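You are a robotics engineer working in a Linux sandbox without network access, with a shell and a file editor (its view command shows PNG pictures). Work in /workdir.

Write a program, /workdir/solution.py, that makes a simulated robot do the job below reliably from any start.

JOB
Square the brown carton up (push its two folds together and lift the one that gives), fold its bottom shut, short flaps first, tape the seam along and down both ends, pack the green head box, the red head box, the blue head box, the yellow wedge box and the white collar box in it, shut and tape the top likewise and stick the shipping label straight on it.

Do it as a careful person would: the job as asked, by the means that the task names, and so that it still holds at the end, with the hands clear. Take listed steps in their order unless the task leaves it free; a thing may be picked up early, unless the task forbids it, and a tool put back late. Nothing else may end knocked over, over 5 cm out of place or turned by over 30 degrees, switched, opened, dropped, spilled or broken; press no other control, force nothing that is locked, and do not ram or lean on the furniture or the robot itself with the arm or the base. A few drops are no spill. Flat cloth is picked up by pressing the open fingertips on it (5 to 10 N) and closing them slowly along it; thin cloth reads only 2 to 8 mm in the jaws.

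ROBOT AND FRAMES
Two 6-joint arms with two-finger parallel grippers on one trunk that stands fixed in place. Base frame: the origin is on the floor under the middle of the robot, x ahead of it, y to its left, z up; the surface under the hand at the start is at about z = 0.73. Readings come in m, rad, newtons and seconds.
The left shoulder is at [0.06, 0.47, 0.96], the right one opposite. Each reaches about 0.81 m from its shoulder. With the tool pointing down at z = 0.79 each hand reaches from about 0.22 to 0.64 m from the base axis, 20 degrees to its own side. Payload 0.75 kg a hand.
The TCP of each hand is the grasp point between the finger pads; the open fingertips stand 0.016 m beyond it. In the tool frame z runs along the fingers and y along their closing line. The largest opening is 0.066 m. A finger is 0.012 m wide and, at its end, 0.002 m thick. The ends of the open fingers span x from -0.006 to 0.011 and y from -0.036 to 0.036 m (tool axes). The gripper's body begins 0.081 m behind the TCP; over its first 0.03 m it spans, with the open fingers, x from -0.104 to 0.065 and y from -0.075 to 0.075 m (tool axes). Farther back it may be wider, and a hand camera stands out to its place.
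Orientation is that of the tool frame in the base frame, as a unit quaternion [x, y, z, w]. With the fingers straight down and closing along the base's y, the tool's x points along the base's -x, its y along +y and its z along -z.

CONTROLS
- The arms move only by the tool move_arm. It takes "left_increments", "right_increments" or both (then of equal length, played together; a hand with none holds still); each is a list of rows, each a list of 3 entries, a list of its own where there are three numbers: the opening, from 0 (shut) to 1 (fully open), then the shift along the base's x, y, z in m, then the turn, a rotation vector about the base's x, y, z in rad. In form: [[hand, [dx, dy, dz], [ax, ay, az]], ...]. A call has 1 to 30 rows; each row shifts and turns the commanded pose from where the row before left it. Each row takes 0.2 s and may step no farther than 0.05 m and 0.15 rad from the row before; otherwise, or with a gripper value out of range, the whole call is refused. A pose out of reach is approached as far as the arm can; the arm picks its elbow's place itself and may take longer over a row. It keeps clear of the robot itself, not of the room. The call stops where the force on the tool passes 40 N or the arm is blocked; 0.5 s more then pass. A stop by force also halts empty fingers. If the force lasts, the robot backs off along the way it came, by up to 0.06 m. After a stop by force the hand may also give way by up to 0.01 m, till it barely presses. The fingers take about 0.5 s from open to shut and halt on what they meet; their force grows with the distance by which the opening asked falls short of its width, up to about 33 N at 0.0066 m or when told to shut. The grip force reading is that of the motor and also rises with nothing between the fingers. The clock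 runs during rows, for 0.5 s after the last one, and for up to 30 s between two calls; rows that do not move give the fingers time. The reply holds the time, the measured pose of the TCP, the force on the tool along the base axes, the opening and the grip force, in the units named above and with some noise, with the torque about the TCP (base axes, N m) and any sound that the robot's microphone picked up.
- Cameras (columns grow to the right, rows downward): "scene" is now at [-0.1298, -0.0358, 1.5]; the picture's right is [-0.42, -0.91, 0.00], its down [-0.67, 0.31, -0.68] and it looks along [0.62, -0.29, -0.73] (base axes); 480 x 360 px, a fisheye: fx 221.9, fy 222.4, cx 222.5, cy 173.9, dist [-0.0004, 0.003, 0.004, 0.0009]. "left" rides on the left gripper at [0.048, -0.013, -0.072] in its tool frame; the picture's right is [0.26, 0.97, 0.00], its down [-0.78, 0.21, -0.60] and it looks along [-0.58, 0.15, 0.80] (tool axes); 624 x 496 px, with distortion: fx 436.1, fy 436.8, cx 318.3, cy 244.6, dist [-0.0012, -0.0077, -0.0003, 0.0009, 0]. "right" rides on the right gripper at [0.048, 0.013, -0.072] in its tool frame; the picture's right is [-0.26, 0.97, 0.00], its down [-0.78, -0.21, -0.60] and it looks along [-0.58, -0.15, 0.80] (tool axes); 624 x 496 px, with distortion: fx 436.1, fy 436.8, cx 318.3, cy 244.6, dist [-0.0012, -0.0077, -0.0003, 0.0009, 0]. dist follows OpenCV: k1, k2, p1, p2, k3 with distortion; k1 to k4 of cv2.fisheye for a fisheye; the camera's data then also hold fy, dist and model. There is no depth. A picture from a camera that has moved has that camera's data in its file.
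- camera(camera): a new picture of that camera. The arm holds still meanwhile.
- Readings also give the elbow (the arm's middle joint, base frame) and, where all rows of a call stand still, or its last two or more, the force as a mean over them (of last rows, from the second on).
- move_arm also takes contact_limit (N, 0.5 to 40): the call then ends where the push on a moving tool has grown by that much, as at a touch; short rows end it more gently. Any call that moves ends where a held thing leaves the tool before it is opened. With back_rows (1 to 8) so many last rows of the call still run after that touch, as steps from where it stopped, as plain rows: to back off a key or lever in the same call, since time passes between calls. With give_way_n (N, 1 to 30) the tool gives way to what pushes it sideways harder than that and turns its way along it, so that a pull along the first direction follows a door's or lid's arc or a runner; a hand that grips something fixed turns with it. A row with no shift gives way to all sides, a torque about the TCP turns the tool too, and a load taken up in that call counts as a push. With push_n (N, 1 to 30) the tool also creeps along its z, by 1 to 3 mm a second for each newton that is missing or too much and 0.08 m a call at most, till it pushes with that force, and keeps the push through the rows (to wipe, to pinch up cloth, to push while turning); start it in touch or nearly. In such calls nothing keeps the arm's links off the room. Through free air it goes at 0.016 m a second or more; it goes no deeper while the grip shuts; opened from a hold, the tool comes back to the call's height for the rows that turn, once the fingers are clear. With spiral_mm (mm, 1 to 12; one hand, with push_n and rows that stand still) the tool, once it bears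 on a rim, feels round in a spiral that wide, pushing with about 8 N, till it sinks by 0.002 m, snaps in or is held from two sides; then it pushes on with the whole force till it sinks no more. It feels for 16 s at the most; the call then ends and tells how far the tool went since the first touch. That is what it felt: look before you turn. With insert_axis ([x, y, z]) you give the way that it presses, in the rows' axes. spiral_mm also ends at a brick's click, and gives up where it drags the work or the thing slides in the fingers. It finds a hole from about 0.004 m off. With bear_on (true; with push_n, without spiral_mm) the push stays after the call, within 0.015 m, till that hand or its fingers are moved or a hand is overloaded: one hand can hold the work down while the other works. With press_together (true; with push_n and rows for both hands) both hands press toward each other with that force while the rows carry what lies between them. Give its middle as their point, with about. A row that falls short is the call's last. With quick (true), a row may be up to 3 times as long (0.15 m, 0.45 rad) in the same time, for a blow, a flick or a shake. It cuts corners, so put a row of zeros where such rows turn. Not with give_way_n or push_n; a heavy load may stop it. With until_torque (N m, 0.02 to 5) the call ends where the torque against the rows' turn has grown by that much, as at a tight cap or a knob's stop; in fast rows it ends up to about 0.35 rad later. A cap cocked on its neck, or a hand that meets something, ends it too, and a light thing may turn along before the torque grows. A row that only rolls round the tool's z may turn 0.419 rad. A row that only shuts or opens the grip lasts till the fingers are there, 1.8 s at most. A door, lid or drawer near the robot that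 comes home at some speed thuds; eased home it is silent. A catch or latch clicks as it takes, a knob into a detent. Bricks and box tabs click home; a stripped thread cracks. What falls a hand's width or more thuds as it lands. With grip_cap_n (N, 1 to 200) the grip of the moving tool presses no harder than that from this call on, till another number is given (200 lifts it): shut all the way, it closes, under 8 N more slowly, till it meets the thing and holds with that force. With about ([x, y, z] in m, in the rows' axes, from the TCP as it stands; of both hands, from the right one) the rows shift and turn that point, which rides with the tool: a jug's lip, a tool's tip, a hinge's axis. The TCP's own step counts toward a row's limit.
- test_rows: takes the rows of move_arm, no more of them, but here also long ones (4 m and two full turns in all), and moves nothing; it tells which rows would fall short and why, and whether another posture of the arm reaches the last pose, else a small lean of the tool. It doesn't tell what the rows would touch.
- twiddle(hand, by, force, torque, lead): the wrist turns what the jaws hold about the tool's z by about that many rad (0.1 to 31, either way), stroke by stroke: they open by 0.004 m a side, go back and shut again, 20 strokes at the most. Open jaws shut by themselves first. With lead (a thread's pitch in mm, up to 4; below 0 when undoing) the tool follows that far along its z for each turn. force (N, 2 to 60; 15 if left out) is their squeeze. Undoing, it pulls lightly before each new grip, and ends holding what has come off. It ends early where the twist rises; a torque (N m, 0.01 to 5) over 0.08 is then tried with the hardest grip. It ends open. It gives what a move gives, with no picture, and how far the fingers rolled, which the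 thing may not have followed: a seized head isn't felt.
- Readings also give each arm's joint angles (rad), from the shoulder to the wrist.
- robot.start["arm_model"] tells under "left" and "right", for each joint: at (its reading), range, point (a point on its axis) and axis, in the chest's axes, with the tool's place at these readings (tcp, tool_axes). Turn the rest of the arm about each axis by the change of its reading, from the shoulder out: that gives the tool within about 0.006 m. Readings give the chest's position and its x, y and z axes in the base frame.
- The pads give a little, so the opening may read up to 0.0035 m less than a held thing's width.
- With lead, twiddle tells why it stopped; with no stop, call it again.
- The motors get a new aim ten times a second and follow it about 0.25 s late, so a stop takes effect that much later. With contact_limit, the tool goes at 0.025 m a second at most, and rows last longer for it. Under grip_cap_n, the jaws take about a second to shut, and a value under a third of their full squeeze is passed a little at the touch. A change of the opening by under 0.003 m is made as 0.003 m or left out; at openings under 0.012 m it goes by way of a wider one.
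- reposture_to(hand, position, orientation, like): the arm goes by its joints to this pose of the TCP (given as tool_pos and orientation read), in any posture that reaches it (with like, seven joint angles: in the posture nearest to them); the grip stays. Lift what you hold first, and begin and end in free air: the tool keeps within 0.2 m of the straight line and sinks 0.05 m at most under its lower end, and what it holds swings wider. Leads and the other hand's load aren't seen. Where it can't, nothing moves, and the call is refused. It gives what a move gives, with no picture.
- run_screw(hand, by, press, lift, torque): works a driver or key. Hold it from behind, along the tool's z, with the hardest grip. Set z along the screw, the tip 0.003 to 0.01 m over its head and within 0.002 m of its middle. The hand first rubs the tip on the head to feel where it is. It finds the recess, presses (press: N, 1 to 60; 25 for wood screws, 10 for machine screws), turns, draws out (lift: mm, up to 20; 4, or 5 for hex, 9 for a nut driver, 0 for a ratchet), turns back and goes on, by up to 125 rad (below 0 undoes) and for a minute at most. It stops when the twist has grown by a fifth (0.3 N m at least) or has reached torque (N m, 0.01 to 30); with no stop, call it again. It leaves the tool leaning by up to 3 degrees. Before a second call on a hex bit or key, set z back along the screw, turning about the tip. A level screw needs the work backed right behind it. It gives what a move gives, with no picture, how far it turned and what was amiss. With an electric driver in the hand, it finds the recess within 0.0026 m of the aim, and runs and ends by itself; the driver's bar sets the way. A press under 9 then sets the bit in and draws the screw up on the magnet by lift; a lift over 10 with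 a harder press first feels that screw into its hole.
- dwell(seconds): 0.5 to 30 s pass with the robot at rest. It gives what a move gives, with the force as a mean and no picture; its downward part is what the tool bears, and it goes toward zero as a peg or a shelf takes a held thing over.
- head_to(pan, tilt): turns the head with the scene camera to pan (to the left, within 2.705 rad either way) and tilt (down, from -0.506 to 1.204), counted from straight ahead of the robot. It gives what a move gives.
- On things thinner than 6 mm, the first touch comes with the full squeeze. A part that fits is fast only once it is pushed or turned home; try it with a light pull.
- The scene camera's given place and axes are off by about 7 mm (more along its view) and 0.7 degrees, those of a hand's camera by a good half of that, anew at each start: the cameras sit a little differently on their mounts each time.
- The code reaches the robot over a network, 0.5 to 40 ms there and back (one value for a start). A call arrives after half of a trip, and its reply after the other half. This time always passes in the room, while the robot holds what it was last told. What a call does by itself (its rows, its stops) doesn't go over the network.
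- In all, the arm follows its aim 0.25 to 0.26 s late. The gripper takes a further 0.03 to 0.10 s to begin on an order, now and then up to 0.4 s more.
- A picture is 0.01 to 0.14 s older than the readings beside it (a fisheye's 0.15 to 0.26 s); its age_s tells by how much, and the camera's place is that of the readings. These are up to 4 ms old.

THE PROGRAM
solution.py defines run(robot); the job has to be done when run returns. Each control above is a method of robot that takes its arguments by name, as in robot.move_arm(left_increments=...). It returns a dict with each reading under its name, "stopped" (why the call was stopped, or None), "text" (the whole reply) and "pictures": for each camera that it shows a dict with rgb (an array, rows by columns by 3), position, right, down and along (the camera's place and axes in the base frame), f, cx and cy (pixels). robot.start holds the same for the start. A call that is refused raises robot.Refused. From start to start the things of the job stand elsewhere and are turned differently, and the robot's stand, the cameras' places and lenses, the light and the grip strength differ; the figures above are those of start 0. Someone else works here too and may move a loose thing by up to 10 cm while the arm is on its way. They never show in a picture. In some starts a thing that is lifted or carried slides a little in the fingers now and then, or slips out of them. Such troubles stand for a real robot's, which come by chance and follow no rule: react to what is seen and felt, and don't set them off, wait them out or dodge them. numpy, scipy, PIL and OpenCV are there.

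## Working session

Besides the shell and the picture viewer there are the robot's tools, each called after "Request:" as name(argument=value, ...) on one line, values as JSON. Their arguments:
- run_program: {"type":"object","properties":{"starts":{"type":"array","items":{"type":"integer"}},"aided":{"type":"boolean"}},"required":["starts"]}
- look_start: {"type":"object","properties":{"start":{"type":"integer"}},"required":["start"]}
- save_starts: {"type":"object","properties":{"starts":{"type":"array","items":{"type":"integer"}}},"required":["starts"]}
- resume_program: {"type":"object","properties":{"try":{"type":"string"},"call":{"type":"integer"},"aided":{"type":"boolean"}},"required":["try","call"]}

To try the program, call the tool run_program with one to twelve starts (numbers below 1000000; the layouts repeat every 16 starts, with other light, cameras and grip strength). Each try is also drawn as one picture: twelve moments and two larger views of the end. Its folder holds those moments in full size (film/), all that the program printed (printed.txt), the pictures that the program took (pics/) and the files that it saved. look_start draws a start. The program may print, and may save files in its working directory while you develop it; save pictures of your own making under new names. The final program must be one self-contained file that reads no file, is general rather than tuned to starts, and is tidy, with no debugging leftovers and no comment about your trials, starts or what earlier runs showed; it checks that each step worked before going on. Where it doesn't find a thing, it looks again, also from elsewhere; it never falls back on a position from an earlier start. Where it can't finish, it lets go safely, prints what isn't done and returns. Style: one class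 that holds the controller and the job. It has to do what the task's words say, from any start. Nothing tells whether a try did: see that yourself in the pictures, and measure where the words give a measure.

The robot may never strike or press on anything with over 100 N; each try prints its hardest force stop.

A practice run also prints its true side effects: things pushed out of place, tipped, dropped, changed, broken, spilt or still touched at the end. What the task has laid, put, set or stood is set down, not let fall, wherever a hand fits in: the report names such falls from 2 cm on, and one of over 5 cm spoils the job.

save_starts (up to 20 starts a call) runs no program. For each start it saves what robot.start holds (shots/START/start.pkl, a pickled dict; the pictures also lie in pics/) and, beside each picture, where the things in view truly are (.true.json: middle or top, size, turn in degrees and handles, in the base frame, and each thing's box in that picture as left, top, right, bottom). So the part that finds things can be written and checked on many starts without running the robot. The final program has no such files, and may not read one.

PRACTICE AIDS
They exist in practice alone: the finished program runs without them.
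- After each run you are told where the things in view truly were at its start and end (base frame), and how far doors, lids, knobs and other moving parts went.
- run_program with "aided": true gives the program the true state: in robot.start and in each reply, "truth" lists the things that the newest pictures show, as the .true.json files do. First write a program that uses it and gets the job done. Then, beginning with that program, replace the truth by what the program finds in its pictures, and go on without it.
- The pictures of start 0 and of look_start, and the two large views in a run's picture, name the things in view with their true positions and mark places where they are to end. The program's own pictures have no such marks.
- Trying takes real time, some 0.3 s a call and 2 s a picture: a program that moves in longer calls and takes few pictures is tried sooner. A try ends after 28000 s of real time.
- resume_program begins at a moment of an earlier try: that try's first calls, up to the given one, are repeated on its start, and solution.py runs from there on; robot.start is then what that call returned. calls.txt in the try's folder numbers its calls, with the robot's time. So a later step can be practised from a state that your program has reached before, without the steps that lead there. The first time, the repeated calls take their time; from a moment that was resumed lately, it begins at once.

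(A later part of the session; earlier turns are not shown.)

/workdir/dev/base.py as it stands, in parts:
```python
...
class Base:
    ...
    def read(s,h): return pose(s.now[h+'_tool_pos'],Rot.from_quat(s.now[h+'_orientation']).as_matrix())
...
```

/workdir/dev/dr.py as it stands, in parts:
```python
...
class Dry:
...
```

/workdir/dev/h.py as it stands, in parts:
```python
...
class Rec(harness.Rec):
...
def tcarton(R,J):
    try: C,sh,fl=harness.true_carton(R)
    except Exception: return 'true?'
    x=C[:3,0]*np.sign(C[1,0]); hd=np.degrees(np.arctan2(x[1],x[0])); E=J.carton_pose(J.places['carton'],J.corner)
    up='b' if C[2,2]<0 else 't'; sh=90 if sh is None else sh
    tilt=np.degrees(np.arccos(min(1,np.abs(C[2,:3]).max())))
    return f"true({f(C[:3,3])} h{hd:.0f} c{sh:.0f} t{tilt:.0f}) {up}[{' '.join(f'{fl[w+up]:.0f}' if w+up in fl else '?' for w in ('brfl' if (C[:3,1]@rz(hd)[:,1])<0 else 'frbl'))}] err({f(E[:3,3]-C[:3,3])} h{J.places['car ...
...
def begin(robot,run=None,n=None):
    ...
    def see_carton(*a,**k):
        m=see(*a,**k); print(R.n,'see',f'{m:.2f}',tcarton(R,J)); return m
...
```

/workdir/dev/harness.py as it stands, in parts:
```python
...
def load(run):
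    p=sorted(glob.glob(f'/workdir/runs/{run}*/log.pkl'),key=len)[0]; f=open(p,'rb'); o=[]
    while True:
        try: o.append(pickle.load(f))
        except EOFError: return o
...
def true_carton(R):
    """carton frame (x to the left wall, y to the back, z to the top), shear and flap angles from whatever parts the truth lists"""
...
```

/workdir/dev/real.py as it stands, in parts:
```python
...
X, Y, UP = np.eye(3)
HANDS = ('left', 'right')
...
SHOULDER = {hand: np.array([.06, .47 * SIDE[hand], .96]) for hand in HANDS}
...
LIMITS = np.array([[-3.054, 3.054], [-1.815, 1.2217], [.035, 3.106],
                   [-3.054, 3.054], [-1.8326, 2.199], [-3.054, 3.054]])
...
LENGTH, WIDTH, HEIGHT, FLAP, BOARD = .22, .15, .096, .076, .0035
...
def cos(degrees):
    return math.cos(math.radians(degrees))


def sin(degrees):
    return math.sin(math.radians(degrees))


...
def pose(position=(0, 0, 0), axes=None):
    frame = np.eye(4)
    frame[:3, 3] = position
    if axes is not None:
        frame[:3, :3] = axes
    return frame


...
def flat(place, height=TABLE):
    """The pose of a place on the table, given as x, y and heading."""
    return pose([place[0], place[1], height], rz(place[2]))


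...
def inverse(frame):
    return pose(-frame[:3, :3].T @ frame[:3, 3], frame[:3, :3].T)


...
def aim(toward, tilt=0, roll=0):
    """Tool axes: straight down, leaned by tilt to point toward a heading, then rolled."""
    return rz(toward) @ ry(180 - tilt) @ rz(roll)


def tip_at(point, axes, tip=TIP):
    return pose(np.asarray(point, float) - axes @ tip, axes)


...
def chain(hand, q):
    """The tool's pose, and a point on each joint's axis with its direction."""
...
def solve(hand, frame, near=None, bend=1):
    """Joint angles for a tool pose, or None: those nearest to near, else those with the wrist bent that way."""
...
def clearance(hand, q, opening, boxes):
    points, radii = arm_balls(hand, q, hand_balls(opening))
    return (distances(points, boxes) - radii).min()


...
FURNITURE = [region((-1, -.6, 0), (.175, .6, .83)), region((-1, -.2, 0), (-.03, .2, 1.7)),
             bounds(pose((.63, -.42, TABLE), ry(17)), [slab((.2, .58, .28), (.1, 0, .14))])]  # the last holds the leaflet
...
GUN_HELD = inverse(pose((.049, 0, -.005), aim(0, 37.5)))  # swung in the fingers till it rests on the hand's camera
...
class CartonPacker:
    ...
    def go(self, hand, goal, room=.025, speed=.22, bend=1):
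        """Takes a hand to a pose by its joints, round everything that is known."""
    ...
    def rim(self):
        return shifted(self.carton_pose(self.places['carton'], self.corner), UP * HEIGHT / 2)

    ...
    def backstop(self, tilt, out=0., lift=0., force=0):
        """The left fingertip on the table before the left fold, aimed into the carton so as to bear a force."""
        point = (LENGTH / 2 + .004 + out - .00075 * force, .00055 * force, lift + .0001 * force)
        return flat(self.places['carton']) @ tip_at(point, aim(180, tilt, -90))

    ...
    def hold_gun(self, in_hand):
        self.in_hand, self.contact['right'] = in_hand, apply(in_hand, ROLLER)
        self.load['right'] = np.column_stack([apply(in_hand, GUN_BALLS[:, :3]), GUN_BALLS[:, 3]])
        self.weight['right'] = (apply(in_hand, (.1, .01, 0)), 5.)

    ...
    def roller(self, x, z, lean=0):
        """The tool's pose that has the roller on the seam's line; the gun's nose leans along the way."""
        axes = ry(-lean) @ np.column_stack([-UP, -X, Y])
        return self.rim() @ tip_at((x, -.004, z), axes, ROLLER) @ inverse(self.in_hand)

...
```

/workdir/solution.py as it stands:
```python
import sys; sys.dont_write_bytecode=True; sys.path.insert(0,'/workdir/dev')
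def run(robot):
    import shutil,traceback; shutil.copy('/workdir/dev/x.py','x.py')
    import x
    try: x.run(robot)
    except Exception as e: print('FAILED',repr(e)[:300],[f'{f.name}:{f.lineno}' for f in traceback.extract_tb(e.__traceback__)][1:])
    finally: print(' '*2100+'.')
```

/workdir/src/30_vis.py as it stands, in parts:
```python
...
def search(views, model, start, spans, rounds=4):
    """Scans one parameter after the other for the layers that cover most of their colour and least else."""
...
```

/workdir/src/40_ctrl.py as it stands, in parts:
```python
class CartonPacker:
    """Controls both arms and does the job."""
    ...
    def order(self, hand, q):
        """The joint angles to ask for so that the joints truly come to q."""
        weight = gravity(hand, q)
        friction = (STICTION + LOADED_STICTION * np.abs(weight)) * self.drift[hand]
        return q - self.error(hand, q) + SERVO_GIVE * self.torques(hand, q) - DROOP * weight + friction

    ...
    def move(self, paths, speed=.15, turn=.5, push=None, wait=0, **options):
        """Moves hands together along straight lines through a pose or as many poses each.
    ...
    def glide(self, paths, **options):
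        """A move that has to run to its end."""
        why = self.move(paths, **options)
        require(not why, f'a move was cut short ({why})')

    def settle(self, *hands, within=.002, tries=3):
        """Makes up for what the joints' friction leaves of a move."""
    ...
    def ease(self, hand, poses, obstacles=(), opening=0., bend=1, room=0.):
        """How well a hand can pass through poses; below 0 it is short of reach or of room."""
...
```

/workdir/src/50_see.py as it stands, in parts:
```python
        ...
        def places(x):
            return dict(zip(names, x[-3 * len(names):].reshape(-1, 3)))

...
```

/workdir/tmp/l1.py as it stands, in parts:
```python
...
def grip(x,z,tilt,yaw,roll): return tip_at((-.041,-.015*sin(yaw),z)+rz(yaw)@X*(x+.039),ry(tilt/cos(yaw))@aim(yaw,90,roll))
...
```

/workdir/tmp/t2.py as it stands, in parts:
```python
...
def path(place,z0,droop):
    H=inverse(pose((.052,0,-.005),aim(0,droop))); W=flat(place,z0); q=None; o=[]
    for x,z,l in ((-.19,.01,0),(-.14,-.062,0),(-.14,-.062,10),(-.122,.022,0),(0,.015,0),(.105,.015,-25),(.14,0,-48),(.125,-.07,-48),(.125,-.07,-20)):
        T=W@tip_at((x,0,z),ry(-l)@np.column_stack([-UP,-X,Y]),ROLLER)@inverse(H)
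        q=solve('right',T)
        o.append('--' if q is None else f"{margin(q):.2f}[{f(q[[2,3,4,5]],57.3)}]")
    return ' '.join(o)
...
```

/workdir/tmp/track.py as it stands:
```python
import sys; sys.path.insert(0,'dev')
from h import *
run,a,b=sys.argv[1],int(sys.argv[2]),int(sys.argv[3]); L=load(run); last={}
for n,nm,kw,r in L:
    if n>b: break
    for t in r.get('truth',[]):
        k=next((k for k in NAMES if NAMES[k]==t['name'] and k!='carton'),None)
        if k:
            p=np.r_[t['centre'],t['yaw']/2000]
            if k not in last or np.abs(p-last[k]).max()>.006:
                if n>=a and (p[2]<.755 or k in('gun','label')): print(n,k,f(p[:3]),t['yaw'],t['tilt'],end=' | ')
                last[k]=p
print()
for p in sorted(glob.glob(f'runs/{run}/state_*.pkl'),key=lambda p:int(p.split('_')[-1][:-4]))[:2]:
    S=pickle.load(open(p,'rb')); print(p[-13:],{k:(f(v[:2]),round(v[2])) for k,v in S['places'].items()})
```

```bash
cd /workdir; cat > tmp/tmap.py <<'E'
import sys; sys.dont_write_bytecode=True; sys.path.insert(0,'/workdir/dev')
from h import *
import dr,h
os.chdir('/tmp/dry'); h.DRY=True
D=dr.Dry(); R,J,mark,rep=begin(D,'090_start0',165); J.offsets={h:np.zeros(6) for h in HANDS}; J.hold_gun(GUN_HELD@pose(X*.005)); J.drift={h:np.zeros(6) for h in HANDS}
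def slack(hand,T,push=0*UP):
    q=solve(hand,T)
    if q is None: return -9
    J.push[hand]=push; o=J.order(hand,q); J.push[hand]=0*UP
    far=np.linalg.norm(chain(hand,o)[1][4]-SHOULDER[hand])
    return min((.603-far)*1e3 if o[2]>.2 else -9,(LIMITS[:,1]-o).min()*300,(o-LIMITS[:,0]).min()*300, (clearance(hand,o,0,FURNITURE)-.01)*1e3)
def test(place,top,left):
    J.places={'carton':np.array(place)}; J.lower[:]=90*top; rim=J.rim()
    r=min(slack('right',J.roller(*s)) for s in ((-.155,.045,-8),(-.144,-.045,-8),(-.12,.026,-3),(.108,.016,0),(.122,.021,-18),(.133,.01,-38),(.136,-.006,-57),(.135,-.029,-57),(.15,-.042,-45),(.15,.04,-20)))
    l=min(slack('left',rim@tip_at((x,y,z),aim(*a)),-UP*F) for x,y,z,a,F in left)
    return r,l
if __name__=='__main__':
  left=((.07,0,.07,(180,45),0),(.07,0,.004,(180,45),16),(.084,-.048,.035,(139,59),0),(.084,-.048,.004,(139,59),18))
  for top in (0,1):
    print('top' if top else 'bottom','cols y=-.26..-.20; entries right/left slack mm')
    for hd in (96,100,104,108):
        for x in (.275,.29,.305,.32):
            print(hd,x,*[('%3d/%-3d'%tuple(min(99,v) for v in test((x,y,hd),top,left))) for y in np.arange(-.26,-.199,.01)])
E
python3 tmp/tmap.py
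```

```text
bottom cols y=-.26..-.20; entries right/left slack mm
96 0.275  16/-9    7/-9   -1/3    -9/10   -9/18   -9/25   -9/33 
96 0.29  15/-9    6/-9   -2/-9   -9/1    -9/9    -9/16   -9/23 
96 0.305  14/-9    5/-9   -9/-9   -9/-9   -9/0    -9/6    -9/14 
96 0.32  12/-9    3/-9   -9/-9   -9/-9   -9/-9   -9/-2   -9/4  
100 0.275  27/4    21/12   11/20    2/27   -9/35   -9/43   -9/50 
100 0.29  30/-9   20/3    11/11    2/18   -9/26   -9/33   -9/41 
100 0.305  27/-9   20/-9   10/2     1/9    -9/17   -9/24   -9/31 
100 0.32  17/-9   19/-9    9/-9    0/0    -9/7    -9/15   -9/22 
104 0.275 -10/20   13/28   13/36   13/44    7/52   -1/60   -9/67 
104 0.29 -22/12    7/20   23/28   16/35    7/43   -1/51   -9/58 
104 0.305 -19/4    -4/11   23/19   16/26    7/34   -1/41   -9/49 
104 0.32 -13/-9  -14/2    11/10   16/17    7/25   -1/32   -9/39 
108 0.275 -15/35  -11/44   -9/52   -8/60   -8/68   -8/68   -8/68 
108 0.29 -19/28  -22/36  -23/43    4/51    6/59    6/67    4/74 
108 0.305  -3/19  -16/27  -16/35   -9/43   15/50   14/58    4/65 
108 0.32  11/11  -21/18  -21/26  -21/34    2/41   14/49    4/56 
top cols y=-.26..-.20; entries right/left slack mm
96 0.275  28/-9   18/-17   9/5     0/17   -9/24   -9/30   -9/31 
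96 0.29  27/-9   17/-9    8/-22  -1/1    -9/15   -9/23   -9/30 
96 0.305  26/-9   16/-9    7/-9   -2/-30  -9/-3   -9/13   -9/20 
96 0.32  24/-9   15/-9    5/-9   -9/-9   -9/-51  -9/-10  -9/8  
100 0.275  26/8    26/19   23/25   13/26    4/26   -9/27   -9/27 
100 0.29  33/-15  32/6    22/18   13/25    3/32   -9/32   -9/32 
100 0.305  40/-9   31/-19  22/3    12/16    3/24   -9/31   -9/38 
100 0.32  40/-9   30/-9   21/-26  11/0     2/14   -9/21   -9/29 
104 0.275  12/17   13/17   13/17   13/17   13/17    9/17    0/17 
104 0.29  -2/19   22/26   22/26   22/27   18/27    9/28    0/28 
104 0.305 -15/7    24/18   29/26   28/33   18/34    9/34    0/34 
104 0.32 -25/-18  11/4    36/16   28/24   18/31    8/39    0/43 
108 0.275 -14/7   -26/7    -8/7    -8/7    -8/7    -8/7    -8/7  
108 0.29   5/20  -11/20   -2/20    6/20    6/20    6/20    6/20 
108 0.305  16/26  -21/28  -17/28   18/29   18/29   18/29   16/30 
108 0.32 -20/17   -2/25  -20/33    4/36   25/36   25/37   16/37 
```

```bash
cd /workdir; ls runs/091_start30 | grep -v state_; python3 tmp/track.py 091_start30 285 330 | head -1 | cut -c1-600;  python3 - <<'E'
import sys; sys.path.insert(0,'dev')
from h import *
for s,ns in ((30,[290,291,324,325]),(26,[318,319]),(23,[74,75])):
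  L=load(f'091_start{s}')
  for n,nm,kw,r in L:
    if n in ns: print(s,n,r['left_tool_pos'],r['left_width'],r['left_grip_force'],r.get('heard'),(r['stopped'] or '')[:150],[(t['name'][:3],t['centre'][2],t['tilt']) for t in r['truth'] if t['name'][:3] in('gre','red') and 'box' in t['name']])
E
tail -3 runs/091_start30/calls.txt
```

```text
calls.txt
film
film.png
log.pkl
pics
printed.txt
solution.py
x.py
314 green 238 -86 752 103.0 0 | 
30 290 [0.4179, 0.2177, 0.751] 0.0295 33.3 None  [('gre', 0.745, 0), ('red', 0.746, 0)]
30 291 [0.4172, 0.2152, 0.8068] 0.0 26.4 None stopped in row 3 (left hand): the held thing left the tool; the commanded pose is now the measured one [('gre', 0.745, 0), ('red', 0.746, 0)]
30 324 [0.4745, 0.1218, 0.7541] 0.0328 32.7 None  [('gre', 0.752, 0), ('red', 0.747, 0)]
30 325 [0.4795, 0.1191, 0.815] 0.0 24.6 None stopped in row 3 (left hand): the held thing left the tool; the commanded pose is now the measured one [('gre', 0.752, 0), ('red', 0.746, 0)]
26 318 [0.4063, 0.1912, 0.7505] 0.0297 32.8 None  [('gre', 0.745, 0), ('red', 0.746, 0)]
26 319 [0.4041, 0.1867, 0.8069] 0.0 25.4 None stopped in row 3 (left hand): the held thing left the tool; the commanded pose is now the measured one [('gre', 0.745, 0), ('red', 0.746, 0)]
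23 74 [0.3852, 0.2091, 0.7556] 0.0395 32.6 None  [('gre', 0.745, 0), ('red', 0.746, 0)]
23 75 [0.3845, 0.2098, 0.8106] 0.0 23.0 None stopped in row 3 (left hand): the held thing left the tool; the commanded pose is now the measured one [('gre', 0.745, 0), ('red', 0.746, 0)]
417 729.2 s move_arm
418 734.7 s move_arm
419 737.6 s head_to
```

```bash
cd /workdir; grep -E '^== (laid|step)' runs/091_start25/printed.txt | head -3; grep -E '^== step [23]' runs/091_start15/printed.txt; cat > dev/x.py <<'E'
from h import *
def trial(J,rep,tl,tr,F,hack=False,down=6):
    print('--',tl,tr,F,hack,down)
    J.see_carton(doubt=.008)
    base=flat(J.places['carton']); along=base[:3,0]
    def finger(corner,lift,out=0.):
        return base@tip_at((-LENGTH/2-WIDTH*cos(corner)-.004-out,0,WIDTH*(sin(corner)-sin(2))+lift),aim(0,tr,90))
    J.grip['left']=J.grip['right']=0.
    J.glide({'left':J.backstop(tl,.012,.014),'right':finger(2,.014,.01)},speed=.1)
    J.glide({'left':J.backstop(tl,.012),'right':finger(2,.005,.01)},speed=.04,push={'left':-UP*down})
    J.settle('right',within=.0015,tries=2); rep('ready')
    for c,force in ((2,6),(2,15),(2,F),(2.5,F),(3.5,F)):
        if hack: why=J.move({'left':J.backstop(tl,0,.0002*force,force),'right':finger(c,.005)},speed=.04,turn=.3,push={'right':along*force,'left':-UP*down})
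        else: why=J.move({'left':J.backstop(tl),'right':finger(c,.005)},speed=.04,turn=.3,push={'right':along*force,'left':-along*force-UP*down})
        if force!=6: rep(f'{c},{force} {harness.true_carton(J.robot)[1]}')
        if why: break
    J.move({'left':J.backstop(tl),'right':finger(2,.005)},speed=.04)
    J.glide({'left':[J.backstop(tl,.015,.004),J.backstop(tl,.02,.03)],'right':[finger(2,.005,.015),finger(2,.03,.02)]},speed=.08); J.trim['right']*=0
def run(robot):
    R,J,mark,rep=begin(robot,'091_start25',95)
    base=flat(J.places['carton']); J.grip['left']=J.grip['right']=0.
    J.go('left',J.backstop(31,.02,.06)); J.go('right',base@tip_at((-.28,0,.06),aim(0,17,90)))
    for a in ((31,17,27,True),(31,17,27),(22,17,27),(22,17,22),(22,10,22),(42,17,22),(31,17,22),(22,17,17)): trial(J,rep,*a)
E
sed -i 's/2100/10/' solution.py; python3 dev/dr.py 2>&1 | tail -3
```

```text
== step 0 finding the things @29 t=63.3 real=124
== step 1 clearing the work area @86 t=150.6 real=257
== laid @94 t=167.8 real=287
== step 2 squaring the carton @132 t=222.2 real=388
== step 3 standing it on its top @143 t=242.0 real=418
    p=sorted(glob.glob(f'/workdir/runs/{run}*/state_{n}.pkl'),key=len)[0]; J.__dict__.update(pickle.load(open(p,'rb'))); R.n=n
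      ~~~~~~~~~~~~~~~~~~~~~~~~~~~~~~~~~~~~~~~~~~~~~~~~~~~~~~~~~~~~~~~~^^^
IndexError: list index out of range
```

```bash
cd /workdir; sed -i "s/'091_start25',95/'091_start25',94/" dev/x.py; python3 dev/dr.py 2>&1 | tail -5
```

```text
    ~~~~~~~~~~~~~~~~~~^^^
    raise LinAlgError('%d-dimensional array given. Array must be '
            'at least two-dimensional' % a.ndim)
numpy.linalg.LinAlgError: 0-dimensional array given. Array must be at least two-dimensional
```

Request:
resume_program(try="091_start25", call=94, aided=true)

```text
start 25: the program ran to its end; ended at 266 s after 93 calls; force stops 2, the hardest at 40 N; side effects: none; picture: runs/092_start25/film.png
truly, at the start (base frame, m): brown carton middle [0.305, -0.14, 0.732], turned -90.0 degrees; green head box middle [0.407, 0.183, 0.745], turned -96.0 degrees; brown carton inside top [0.263, -0.14, 0.808], turned -90.0 degrees; red head box middle [0.252, 0.174, 0.746], turned -108.0 degrees; blue head box middle [0.4, 0.28, 0.747], turned 20.0 degrees; yellow wedge box middle [0.289, 0.032, 0.745], turned -157.0 degrees; white collar box middle [0.554, 0.098, 0.744], turned -82.0 degrees; shipping label middle [0.535, -0.045, 0.805], turned -90.0 degrees; brown carton left wall middle [0.305, -0.105, 0.738], turned to 2.0 degrees (shut 90.0, open 0.0); brown carton left top flap middle [0.387, -0.105, 0.738], turned to 0.0 degrees (shut 90.0, open 0.0); brown carton front top flap middle [0.391, -0.14, 0.732], turned to 0.0 degrees (shut 90.0, open 0.0); brown carton left bottom flap middle [0.223, -0.105, 0.738], turned to 0.0 degrees (shut 90.0, open 0.0); brown carton back wall middle [0.305, -0.29, 0.741], turned to 178.0 degrees (shut 90.0, open 0.0); brown carton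 back top flap middle [0.391, -0.29, 0.741], turned to 0.0 degrees (shut 90.0, open 0.0); brown carton back bottom flap middle [0.219, -0.29, 0.741], turned to 0.0 degrees (shut 90.0, open 0.0); label feeder middle [0.561, -0.045, 0.767], turned -90.0 degrees
truly, at the end (base frame, m): green head box middle [0.459, 0.181, 0.745], turned -90.0 degrees; brown carton inside top [0.333, 0.025, 0.808], turned -92.0 degrees; red head box middle [0.257, 0.255, 0.746], turned -121.0 degrees; blue head box middle [0.4, 0.28, 0.747], turned 20.0 degrees; yellow wedge box middle [0.547, 0.101, 0.773], turned -89.0 degrees; white collar box middle [0.563, 0.092, 0.744], turned -79.0 degrees; shipping label middle [0.535, -0.045, 0.805], turned -90.0 degrees; brown carton left wall middle [0.376, 0.058, 0.738], turned to 2.0 degrees (shut 90.0, open 0.0); brown carton left top flap middle [0.459, 0.055, 0.739], turned to -0.9 degrees (shut 90.0, open 0.0); brown carton left bottom flap middle [0.294, 0.061, 0.738], turned to 0.1 degrees (shut 90.0, open 0.0); brown carton right wall middle [0.369, -0.162, 0.734], turned to 2.0 degrees (shut 90.0, open 0.0); brown carton front top flap middle [0.461, 0.02, 0.732], turned to 0.9 degrees (shut 90.0, open 0.0); brown carton right top flap middle [0.451, -0.165, 0.735], turned to 0.4 degrees (shut 90.0, open 0.0); brown carton front bottom flap middle [0.289, 0.026, 0.732], turned to 0.3 degrees (shut 90.0, open 0.0); brown carton back wall middle [0.37, -0.127, 0.741], turned to 178.0 degrees (shut 90.0, open 0.0); brown carton back top flap middle [0.456, -0.13, 0.741], turned to 0.0 degrees (shut 90.0, open 0.0)
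truly, parts that move: brown carton left wall turns from 90 (shut) to 0 (open) degrees: 2 at the start, 2 to 3.8 on the way, 2 at the end; brown carton left top flap turns from 90 (shut) to 0 (open) degrees: 0 at the start, -2.8 to 0 on the way, -0.9 at the end; brown carton front top flap turns from 90 (shut) to 0 (open) degrees: 0 at the start, -3.4 to 3.4 on the way, 0.9 at the end; brown carton left bottom flap turns from 90 (shut) to 0 (open) degrees: 0 at the start, 0 to 0.4 on the way, 0.1 at the end; brown carton back wall turns from 90 (shut) to 0 (open) degrees: 178 at the start, 176.2 to 178 on the way, 178 at the end; brown carton back top flap turns from 90 (shut) to 0 (open) degrees: 0 at the start, 0 to 0.1 on the way, 0 at the end; brown carton back bottom flap turns from 90 (shut) to 0 (open) degrees: 0 at the start, -0.1 to 0 on the way, -0.1 at the end; brown carton front bottom flap turns from 90 (shut) to 0 (open) degrees: 0.3 at the start, 0.3 to 0.4 on the way, 0.3 at the end
 -0 -0 -0]
160 2,22 2.0 L(364 14 750) e(-34 -47 19) F(-2 2 2) w0 R(372 -278 742) e(-4 38 7) F(-2 -1 2) w0 | true(372 -98 736 h88 c2 t0) b[-0 ? 0 0] err(16 -30 -2 h-1) est c1 [0 -0 -0 -0]
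161 2.5,22 2.0 L(364 13 750) e(-34 -47 19) F(-2 2 1) w0 R(372 -276 743) e(-4 39 6) F(1 -1 -2) w0 | true(372 -98 736 h88 c2 t0) b[-0 ? 0 0] err(16 -30 -2 h-1) est c1 [0 -0 -0 -0]
162 3.5,22 2.0 L(364 13 750) e(-34 -47 20) F(-2 1 1) w0 R(373 -276 746) e(-3 40 7) F(1 -1 -2) w0 | true(372 -98 736 h88 c2 t0) b[-0 ? 0 0] err(16 -30 -2 h-1) est c1 [0 -0 -0 -0]
-- 31 17 22 False 6
165 see 0.96 true(372 -98 736 h88 c2 t0) b[? ? 0 0] err(-2 2 -2 h-0) est c1 [0 -0 0 -0]
168 ready L(379 102 738) e(2 -3 8) F(0 0 2) w0 R(362 -294 736) e(0 0 1) F(-2 -1 1) w0 | true(372 -98 736 h88 c2 t0) b[-0 ? 0 0] err(-2 2 -2 h-0) est c1 [0 -0 0 -0]
170 2,15 2.0 L(362 61 748) e(-15 -32 18) F(-2 2 2) w0 R(360 -261 741) e(-2 23 6) F(-3 -3 1) w0 | true(372 -76 736 h89 c2 t0) b[-0 ? 0 0] err(-2 -20 -2 h-1) est c1 [0 -0 0 -0]
171 2,22 2.0 L(352 47 752) e(-24 -45 21) F(-1 1 1) w0 R(358 -249 744) e(-4 36 8) F(-2 -1 2) w0 | true(372 -76 736 h89 c2 t0) b[-0 ? 0 0] err(-2 -20 -2 h-1) est c1 [0 -0 0 -0]
172 2.5,22 2.0 L(352 47 752) e(-24 -45 21) F(-2 2 -0) w0 R(358 -248 744) e(-5 36 7) F(1 -1 -2) w0 | true(372 -76 736 h89 c2 t0) b[-0 ? 0 0] err(-2 -20 -2 h-1) est c1 [0 -0 0 -0]
173 3.5,22 2.0 L(352 47 752) e(-24 -45 21) F(-0 1 0) w0 R(357 -248 747) e(-5 36 8) F(-0 -1 -3) w0 | true(372 -76 736 h89 c2 t0) b[-0 ? 0 0] err(-2 -20 -2 h-1) est c1 [0 -0 0 -0]
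-- 22 17 17 False 6
176 see 0.96 true(372 -76 736 h89 c2 t0) b[-0 ? 0 0] err(-3 2 -1 h-0) est c1 [0 0 0 -0]
180 ready L(377 124 738) e(1 -3 8) F(-1 1 2) w0 R(365 -271 735) e(1 1 0) F(0 1 2) w0 | true(372 -76 736 h89 c2 t0) b[-0 ? 0 0] err(-3 2 -1 h-0) est c1 [0 0 0 -0]
182 2,15 2.0 L(361 82 748) e(-14 -33 17) F(-2 2 1) w0 R(360 -238 741) e(-4 24 6) F(-2 -1 1) w0 | true(372 -53 736 h88 c2 t0) b[-0 ? 0 0] err(-3 -20 -1 h-0) est c1 [0 0 0 -0]
183 2,17 2.0 L(359 79 749) e(-15 -36 19) F(-2 2 1) w0 R(359 -234 742) e(-5 28 7) F(-3 -3 1) w0 | true(373 -52 736 h88 c2 t0) b[-0 ? 0 0] err(-3 -21 -1 h0) est c1 [0 0 0 -0]
184 2.5,17 2.0 L(360 79 749) e(-15 -36 19) F(-2 3 1) w0 R(359 -233 742) e(-5 29 6) F(0 -1 -3) w0 | true(373 -52 736 h88 c2 t0) b[-0 ? 0 0] err(-3 -21 -1 h0) est c1 [0 0 0 -0]
185 3.5,17 2.0 L(360 79 749) e(-15 -36 19) F(-2 2 1) w0 R(359 -232 746) e(-5 30 7) F(2 -0 -2) w0 | true(373 -52 736 h88 c2 t0) b[-0 ? 0 0] err(-3 -21 -1 h0) est c1 [0 0 0 -0]
          .
```

```bash
cd /workdir; grep -v ' see ' runs/092_start25/printed.txt | sed -E 's/ [bt]\[.*//; s/w0 //g; s/w1 //g; s/the force on.*limit//' | head -32 | cut -c1-140
```

```text
-- 31 17 27 True 6
101 ready L(324 -19 731) e(0 2 0) F(-5 8 13) R(348 -420 735) e(-0 0 0) F(-0 -1 2) | true(340 -224 737 h94 c2 t0)
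103 2,15 2.0 L(328 -30 731) e(11 15 -4) F(-5 17 14) R(345 -401 735) e(-2 9 0) F(1 -11 1) | true(340 -216 737 h94 c2 t0)
104 2,27 2.0 L(328 -30 731) e(17 24 -7) F(-6 26 18) R(346 -402 735) e(-2 8 -0) F(3 -24 2) | true(338 -216 737 h93 c2 t0)
105 2.5,27 2.0 L(328 -30 731) e(17 24 -7) F(-7 26 20) R(346 -402 736) e(-2 8 -1) F(3 -25 -3) | true(339 -215 737 h93 c2 t0)
106 3.5,27 3.8000000000000114 L(328 -30 731) e(17 24 -7) F(-5 27 19) R(346 -402 740) e(-2 8 1) F(3 -25 -2) | true(339 -215 739 h93 c4 t0)
-- 31 17 27 False 6
112 ready L(336 4 731) e(1 2 1) F(-2 3 8) R(356 -398 735) e(0 -1 0) F(-3 -2 2) | true(349 -181 737 h94 c2 t0)
114 2,15 2.0 L(332 -11 729) e(-4 -1 -1) F(-3 20 7) R(357 -383 735) e(2 4 0) F(-1 -16 2) | true(346 -198 737 h94 c2 t0)
   [115] stopped: stopped in row 5 (left hand):  at 40 N (the readings are from after the 
115 2,27 2.0 L(334 -13 730) e(2 -2 2) F(1 -1 -1) R(357 -382 736) e(-2 3 1) F(1 -1 0) | true(347 -199 737 h94 c2 t0)
-- 22 17 27 False 6
122 ready L(362 17 737) e(2 -4 7) F(-1 0 2) R(380 -380 735) e(2 -1 0) F(-1 0 2) | true(373 -169 738 h93 c2 t2)
124 2,15 2.0999999999999943 L(359 6 735) e(-1 -3 5) F(-3 21 2) R(380 -367 735) e(2 2 0) F(0 -18 0) | true(370 -182 737 h93 c2 t1)
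125 2,27 2.3000000000000114 L(361 7 734) e(1 -2 4) F(-7 38 2) R(381 -368 734) e(3 0 -0) F(-0 -32 2) | true(372 -183 738 h92 c2 t2)
   [126] stopped: stopped in row 1 (left hand):  at 40 N (the readings are from after the 
126 2.5,27 2.1999999999999886 L(364 3 736) e(2 -3 2) F(2 -1 -1) R(382 -367 736) e(-2 3 1) F(3 -0 -1) | true(374 -184 738 h93 c2 t2)
-- 22 17 22 False 6
133 ready L(378 34 739) e(2 -5 9) F(-1 1 2) R(389 -361 735) e(0 -0 -0) F(-1 -1 1) | true(386 -152 738 h92 c2 t2)
135 2,15 2.1999999999999886 L(377 25 737) e(1 -2 7) F(-4 23 2) R(388 -348 734) e(-0 2 -1) F(1 -19 0) | true(386 -163 738 h92 c2 t2)
136 2,22 2.3000000000000114 L(378 25 737) e(2 -2 7) F(-4 32 3) R(389 -349 734) e(1 2 -1) F(-1 -27 1) | true(387 -164 738 h92 c2 t2)
137 2.5,22 2.4000000000000057 L(379 26 737) e(3 -2 7) F(-4 30 2) R(389 -349 735) e(0 2 -2) F(-0 -27 -2) | true(387 -163 739 h92 c2 t2)
138 3.5,22 3.0999999999999943 L(379 26 737) e(3 -2 7) F(-4 30 2) R(387 -349 736) e(-1 1 -3) F(-0 -27 -4) | true(387 -163 739 h92 c3 t2)
-- 22 10 22 False 6
145 ready L(387 49 738) e(-7 -9 8) F(-4 0 2) R(394 -342 734) e(-0 -0 -1) F(-3 -1 1) | true(384 -136 738 h89 c2 t2)
147 2,15 2.0 L(384 42 735) e(-9 -4 5) F(-12 27 5) R(393 -331 735) e(-1 1 -0) F(-5 -19 6) | true(386 -146 737 h90 c2 t1)
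148 2,22 2.0 L(384 43 734) e(-9 -4 4) F(-11 34 5) R(393 -331 735) e(-1 0 -0) F(-6 -30 6) | true(386 -146 737 h90 c2 t1)
149 2.5,22 2.0 L(384 43 734) e(-9 -4 4) F(-12 34 6) R(393 -331 735) e(-1 0 -1) F(-4 -29 2) | true(386 -146 737 h90 c2 t1)
150 3.5,22 2.0 L(384 43 734) e(-9 -4 4) F(-11 34 5) R(393 -331 735) e(-1 0 -4) F(-2 -28 -3) | true(386 -146 737 h90 c2 t1)
-- 42 17 22 False 6
157 ready L(404 73 737) e(4 -0 7) F(-2 3 2) R(376 -327 735) e(-0 -0 0) F(-1 -1 1) | true(373 -125 736 h86 c2 t0)
159 2,15 2.0 L(377 28 746) e(-22 -33 15) F(-2 2 2) R(374 -291 740) e(-2 25 5) F(-4 -1 0) | true(371 -105 736 h87 c2 t0)
```

```bash
cd /workdir; for s in 15 30; do awk '/^== laid/{c++} c==1' runs/091_start$s/printed.txt | sed -E 's/ [bt]\[.*//; s/w0 //g; s/w1 //g' | sed -n '8,28p' | cut -c1-135; done
```

```text
102 10 L(345 -23 731) e(22 22 2) F(-6 25 12) R(348 -393 756) e(2 7 2) F(1 -23 -2) | true(347 -203 748 h91 c11 t0)
103 15 L(346 -23 731) e(20 18 2) F(-2 18 12) R(349 -390 770) e(3 8 3) F(1 -20 2) | true(348 -202 755 h91 c16 t0)
104 22 L(346 -23 731) e(18 16 3) F(0 15 9) R(348 -383 788) e(3 8 4) F(-1 -16 5) | true(348 -199 764 h91 c24 t0)
105 32 L(346 -22 730) e(16 14 2) F(1 7 -1) R(346 -370 811) e(1 10 4) F(-1 -11 3) | true(349 -192 776 h90 c34 t0)
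106 45 L(345 -22 729) e(13 12 2) F(2 5 -0) R(347 -349 837) e(2 9 5) F(-1 -7 2) | true(349 -181 789 h91 c47 t0)
107 50 L(342 -25 730) e(9 7 3) F(0 5 1) R(347 -340 845) e(3 8 5) F(1 -6 2) | true(348 -178 793 h91 c52 t0)
108 65 L(341 -25 731) e(8 6 3) F(1 2 0) R(343 -305 863) e(-1 10 3) F(-0 -3 -1) | true(346 -160 803 h91 c68 t0)
109 85 L(341 -25 731) e(7 5 4) F(-0 2 2) R(342 -255 877) e(-1 10 5) F(-2 -3 1) | true(346 -135 817 h91 c84 t3)
112 see 0.96 true(348 -199 768 h92 c27 t0)
== opened @112 t=191.1 real=339
121 27 L(340 -23 733) e(4 4 4) F(-4 8 5) R(350 -340 802) e(0 6 2) F(-4 -6 2) w66 | true(349 -194 771 h92 c29 t0)
122 44 L(341 -23 732) e(4 4 3) F(-2 6 2) R(349 -312 839) e(0 9 3) F(-0 -3 -1) w66 | true(349 -180 789 h92 c47 t0)
123 61 L(338 -24 731) e(2 3 2) F(-2 4 2) R(346 -274 865) e(-3 12 2) F(1 -2 -2) w66 | true(346 -161 802 h92 c66 t0)
124 78 L(338 -24 731) e(2 3 2) F(-2 4 1) R(343 -234 883) e(-4 11 5) F(-3 -4 1) w66 | true(344 -140 811 h92 c82 t1)
125 95 L(343 -22 731) e(6 5 3) F(-1 7 1) R(345 -196 884) e(-1 5 3) F(-4 -9 0) w66 | true(347 -119 812 h92 c97 t1)
127 left gone L(336 99 836) e(-1 -1 5) F(2 -1 -2) R(345 -193 878) e(-0 3 -1) F(-1 -3 6) w66 | true(346 -118 808 h92 c98 t0)
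128 135 L(335 99 836) e(-2 -0 6) F(2 -2 -2) R(343 -106 838) e(-0 1 2) F(-4 -7 13) w66 | true(346 -65 786 h91 c135 t0)
129 max L(335 100 836) e(-2 0 6) F(2 -1 -2) R(344 -102 839) e(1 1 7) F(-3 -13 27) w66 | true(347 -61 786 h91 c135 t0)
132 see 0.95 true(349 -117 809 h91 c88 t0)
== opened @132 t=222.2 real=388
== step 2 squaring the carton @132 t=222.2 real=388
107 10 L(351 -30 731) e(23 25 3) F(-6 29 15) R(350 -405 755) e(2 5 -0) F(1 -27 -0) | true(345 -217 747 h89 c10 t0)
108 15 L(353 -29 731) e(22 21 3) F(-1 18 9) R(350 -401 769) e(2 6 2) F(1 -22 1) | true(346 -215 754 h89 c16 t0)
109 22 L(353 -29 731) e(20 19 3) F(-0 16 9) R(349 -394 787) e(2 7 3) F(-0 -18 3) | true(346 -212 763 h89 c23 t0)
110 32 L(353 -28 730) e(18 18 2) F(1 10 -2) R(348 -381 810) e(1 8 3) F(-1 -12 3) | true(348 -205 775 h89 c33 t0)
111 45 L(353 -28 729) e(16 16 2) F(3 6 -0) R(348 -359 837) e(1 9 5) F(-1 -8 3) | true(348 -194 788 h89 c47 t0)
112 50 L(350 -32 730) e(12 10 3) F(-1 8 4) R(349 -351 846) e(2 7 5) F(-0 -7 4) | true(348 -191 793 h89 c52 t0)
113 65 L(350 -32 730) e(11 8 3) F(-0 4 2) R(344 -316 863) e(-2 10 3) F(1 -3 -1) | true(346 -174 803 h89 c68 t0)
114 85 L(349 -32 730) e(10 8 3) F(2 2 3) R(343 -266 876) e(-3 9 3) F(-2 -4 1) | true(347 -149 817 h89 c84 t4)
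117 see 0.96 true(345 -214 769 h90 c28 t0)
== opened @117 t=208.9 real=372
126 26 L(353 -32 732) e(4 4 4) F(-5 11 6) R(355 -353 801) e(2 3 3) F(-3 -8 5) w66 | true(347 -210 770 h90 c28 t0)
127 44 L(354 -32 730) e(5 4 3) F(-3 7 4) R(356 -323 841) e(2 8 6) F(-0 -3 1) w66 | true(348 -195 790 h90 c48 t0)
128 61 L(354 -32 730) e(5 4 3) F(-3 6 3) R(352 -285 866) e(-1 11 3) F(-0 -1 -2) w66 | true(346 -176 802 h90 c66 t0)
129 78 L(354 -32 730) e(5 4 3) F(-2 5 2) R(350 -242 884) e(-3 13 5) F(-2 -4 0) w66 | true(346 -154 812 h90 c83 t1)
130 95 L(356 -31 730) e(8 5 2) F(-4 10 3) R(354 -208 884) e(1 2 3) F(-3 -11 1) w66 | true(349 -137 812 h90 c99 t1)
132 left gone L(354 89 833) e(1 -1 3) F(2 -2 -2) R(353 -202 878) e(-0 4 -0) F(0 -2 7) w66 | true(348 -132 807 h90 c100 t0)
133 135 L(351 91 832) e(-2 1 2) F(2 -2 -3) R(351 -115 839) e(-2 2 3) F(-4 -8 13) w66 | true(350 -77 786 h89 c135 t0)
134 max L(353 93 832) e(0 3 2) F(1 0 -2) R(353 -112 839) e(0 1 7) F(-4 -14 31) w66 | true(352 -73 786 h88 c135 t0)
137 see 0.94 true(350 -129 809 h88 c88 t0)
== opened @137 t=240.1 real=424
== step 2 squaring the carton @137 t=240.1 real=424
```

```bash
cd /workdir; cat > tmp/tmap2.py <<'E'
import sys; sys.path.insert(0,'/workdir/tmp')
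from tmap import *
left=((.07,0,.06,(180,54),0),(.07,0,.004,(180,54),16),(.084,-.048,.035,(142,66),0),(.084,-.048,.004,(142,66),18))
old=J.roller
def roller(x,z,lean=0):
    axes=rz(np.clip(103-J.places['carton'][2],-4,3))@ry(-lean)@np.column_stack([-UP,-X,Y])
    return J.rim()@tip_at((x,-.004,z),axes,ROLLER)@inverse(J.in_hand)
J.roller=roller
for top in (0,1):
    print('top' if top else 'bottom','cols y=-.26..-.20')
    for hd in (97,100,104,107):
        for x in (.285,.3,.315):
            print(hd,x,*[('%3d/%-3d'%tuple(min(99,v) for v in test((x,y,hd),top,left))) for y in np.arange(-.26,-.199,.01)])
J.roller=old; J.places={'carton':np.array((.3,-.245,107))}; J.lower[:]=0
for s in ((-.155,.045,-8),(-.144,-.045,-8),(-.12,.026,-3),(.108,.016,0),(.133,.01,-38),(.135,-.029,-57),(.15,.04,-20)): print(s,np.degrees(solve('right',J.roller(*s))).round())
E
python3 tmp/tmap2.py
```

```text
bottom cols y=-.26..-.20
97 0.285  29/2    19/9    10/17    1/25   -9/32   -9/40   -9/47 
97 0.3  28/-9   19/1     9/8     0/15   -9/23   -9/30   -9/37 
97 0.315  21/-9   18/-9    8/0     0/6    -9/13   -9/20   -9/27 
100 0.285  -2/15   27/23   21/31   11/38    2/46   -9/53   -9/61 
100 0.3 -14/6    16/14   21/21   11/29    2/36   -9/44   -9/51 
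100 0.315 -25/-1    3/5    20/12   11/19    1/27   -9/34   -9/41 
104 0.285  -3/32   23/40   22/48   13/56    4/60   -9/60   -9/61 
104 0.3 -14/24   14/31   22/39   13/47    4/54   -9/62   -9/69 
104 0.315 -24/15    3/22   22/30   13/37    3/45   -9/52   -9/59 
107 0.285  -2/45   20/53   19/55   14/55    5/55   -9/56   -9/56 
107 0.3 -12/36   15/44   24/52   15/59    5/63   -9/64   -9/64 
107 0.315 -22/27    4/35   24/43   14/50    5/58   -9/65   -9/73 
top cols y=-.26..-.20
97 0.285  34/-19  31/0    22/14   12/21    2/21   -9/21   -9/22 
97 0.3  40/-26  31/-23  21/-3   11/11    2/24   -9/31   -9/31 
97 0.315  39/-9   29/-9   20/-30  10/-8    1/7    -9/20   -9/31 
100 0.285  22/11   25/15   25/16   23/16   13/17    4/17   -9/17 
100 0.3   8/-7   33/8    32/21   23/25   13/25    4/26   -9/26 
100 0.315  -4/-35  35/-11  32/5    22/18   13/30    3/36  -11/36 
104 0.285  21/9    21/10   21/12   21/12   15/13    5/13   -9/13 
104 0.3   9/16   28/16   28/17   25/18   15/19    5/19   -9/19 
104 0.315  -1/10   35/23   34/26   24/27   15/28    5/29   -9/29 
107 0.285  18/7    18/7    18/8    17/11   17/10    7/10   -1/10 
107 0.3  12/11   25/12   25/13   25/14   17/15    7/15   -1/15 
107 0.315   1/19   32/20   32/21   26/22   16/23    7/24   -1/24 
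(-0.155, 0.045, -8) [ 17. -41. 125.  -7.  44. 179.]
(-0.144, -0.045, -8) [  22.  -40.  142.  -19.   27. -167.]
(-0.12, 0.026, -3) [  20.  -41.  129.   -7.   40. -175.]
(0.108, 0.016, 0) [  74.  -17.  115.  -50.   59. -106.]
(0.133, 0.01, -38) [  89.   22.   75.  -61.   92. -124.]
(0.135, -0.029, -57) [  91.   43.   60.  -67.  101. -134.]
(0.15, 0.04, -20) [  85.    7.   84.  -55.   84. -117.]
```

```bash
cd /workdir; cat > tmp/nmap.py <<'E'
import sys; sys.path.insert(0,'/workdir/tmp')
from tmap import *
for place in ((.277,-.083,91),(.3,-.07,97),(.29,-.12,96),(.3,-.2,102),(.3,-.242,103),(.32,-.33,103),(.33,-.38,103)):
    print(place,end=' ')
    for hand,tilt in (('left',40),('left',50),('left',60),('left',70),('right',22)):
        T=flat(place)@tip_at((.11,0,.05),aim(180,tilt)); q=solve(hand,T)
        print(f'| {hand[0]}{tilt}',None if q is None else f"e{J.ease(hand,[T]):.2f} q5 {np.degrees(q[4]):.0f} q1 {np.degrees(q[1]):.0f} c{clearance(hand,q,JAW,FURNITURE)*1e3:.0f}",end=' ')
    print()
E
python3 tmp/nmap.py
```

```text
(0.277, -0.083, 91) | l40 e0.12 q5 21 q1 29 c31 | l50 e0.28 q5 31 q1 31 c25 | l60 e0.17 q5 44 q1 35 c21 | l70 e0.03 q5 59 q1 41 c21 | r22 None 
(0.3, -0.07, 97) | l40 e0.06 q5 18 q1 28 c35 | l50 e0.26 q5 29 q1 30 c27 | l60 e0.10 q5 44 q1 34 c23 | l70 e-0.02 q5 60 q1 40 c22 | r22 None 
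(0.29, -0.12, 96) | l40 e0.02 q5 16 q1 33 c30 | l50 e0.18 q5 25 q1 34 c21 | l60 e0.16 q5 39 q1 37 c16 | l70 e0.03 q5 54 q1 42 c16 | r22 e0.11 q5 94 q1 59 c35 
(0.3, -0.2, 102) | l40 e-0.04 q5 12 q1 41 c23 | l50 e-0.04 q5 12 q1 41 c12 | l60 e0.12 q5 27 q1 43 c5 | l70 e0.00 q5 42 q1 47 c4 | r22 e0.37 q5 76 q1 42 c32 
(0.3, -0.242, 103) | l40 e0.03 q5 16 q1 47 c21 | l50 e-0.13 q5 7 q1 46 c9 | l60 e0.11 q5 20 q1 48 c2 | l70 e-0.00 q5 36 q1 51 c0 | r22 e0.38 q5 69 q1 35 c30 
(0.32, -0.33, 103) | l40 e-0.07 q5 39 q1 70 c37 | l50 e0.04 q5 17 q1 63 c27 | l60 e-0.13 q5 7 q1 62 c22 | l70 e0.04 q5 19 q1 63 c20 | r22 e0.45 q5 59 q1 26 c50 
(0.33, -0.38, 103) | l40 None | l50 None | l60 e-0.23 q5 18 q1 78 c32 | l70 e-0.18 q5 7 q1 76 c30 | r22 e0.49 q5 55 q1 22 c60 
```

```bash
cd /workdir; cat > tmp/flapsee.py <<'E'
import sys; sys.path.insert(0,'/workdir/dev')
from h import *
import re,os
class Replay:
    class Refused(Exception): pass
    def __init__(s,L,n): s.L={c[0]:c for c in L}; s.n=n; s.start=next(c[3] for c in L[::-1] if c[0]<=n and 'left_tool_pos' in c[3]); s.truth=s.L[n][3]['truth']
    def camera(s,camera): return s.L[s.n][3]
    def T(s): return {t['name']:t for t in s.truth}
def at(run,state,n):
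    R=Replay(load(run),n); J=CartonPacker(R); reply=J.reply; J.__dict__.update(pickle.load(open(f'/workdir/runs/{run}/state_{state}.pkl','rb'))); J.reply=reply; return R,J
if __name__=='__main__':
  for d in sorted(glob.glob('/workdir/runs/091*')):
    run=os.path.basename(d); txt=open(d+'/printed.txt').read()
    for step in (4,12):
        m=re.search(rf'== step {step} .* @(\d+)',txt)
        if not m: continue
        n=int(m[1]); R,J=at(run,n,n); t=time.time(); s=J.see_carton(doubt=.02,flaps=(30,0,30,0)); print(run[9:],step,f'{s:.2f}',tcarton(R,J),round(time.time()-t,1))
E
python3 tmp/flapsee.py
```

```text
15 4 0.96 true(300 -91 854 h79 c87 t0) b[17 96 22 96] err(2 -3 -0 h-0) est c93 [22 92 12 92] 0.6
19 4 0.95 true(312 -72 854 h96 c91 t0) b[53 97 53 97] err(-0 -4 -0 h0) est c90 [100 92 51 92] 0.4
19 12 0.91 true(280 -79 780 h91 c90 t0) t[53 89 52 87] err(-3 -3 0 h-1) est c89 [86 92 61 92] 0.3
22 4 0.93 true(343 -61 854 h87 c89 t0) b[53 92 53 88] err(-3 -3 -0 h0) est c92 [97 92 52 92] 0.5
23 4 0.95 true(310 -79 854 h91 c91 t0) b[53 97 53 97] err(-3 0 -0 h-1) est c88 [94 92 52 92] 0.5
25 4 0.92 true(322 -81 854 h93 c90 t0) b[53 93 53 92] err(-3 0 -0 h1) est c91 [100 92 51 92] 0.5
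26 4 0.95 true(313 -85 854 h92 c90 t0) b[53 96 53 97] err(1 2 -0 h-0) est c90 [104 92 56 92] 0.5
26 12 0.91 true(278 -88 780 h91 c88 t0) t[53 97 53 89] err(-0 3 -0 h-0) est c87 [70 92 58 92] 0.4
30 4 0.91 true(305 -82 854 h92 c90 t0) b[53 96 53 96] err(6 1 -0 h0) est c91 [87 92 49 92] 0.4
4 4 0.95 true(313 -77 854 h99 c90 t0) b[53 95 53 97] err(-4 -3 -0 h1) est c94 [92 92 48 92] 0.4
4 12 0.91 true(277 -83 780 h91 c92 t0) t[53 96 52 88] err(-7 1 0 h-1) est c90 [78 92 61 92] 0.4
5 4 0.95 true(266 -104 853 h97 c87 t0) b[54 96 30 97] err(-0 -2 1 h-0) est c92 [88 92 29 92] 0.5
8 4 0.95 true(325 -74 854 h83 c90 t0) b[53 96 53 88] err(2 3 -0 h3) est c92 [96 92 46 92] 0.6
8 12 0.83 true(318 -35 780 h68 c92 t0) t[54 97 57 -23] err(-0 5 0 h-1) est c89 [68 92 -11 92] 0.5
```

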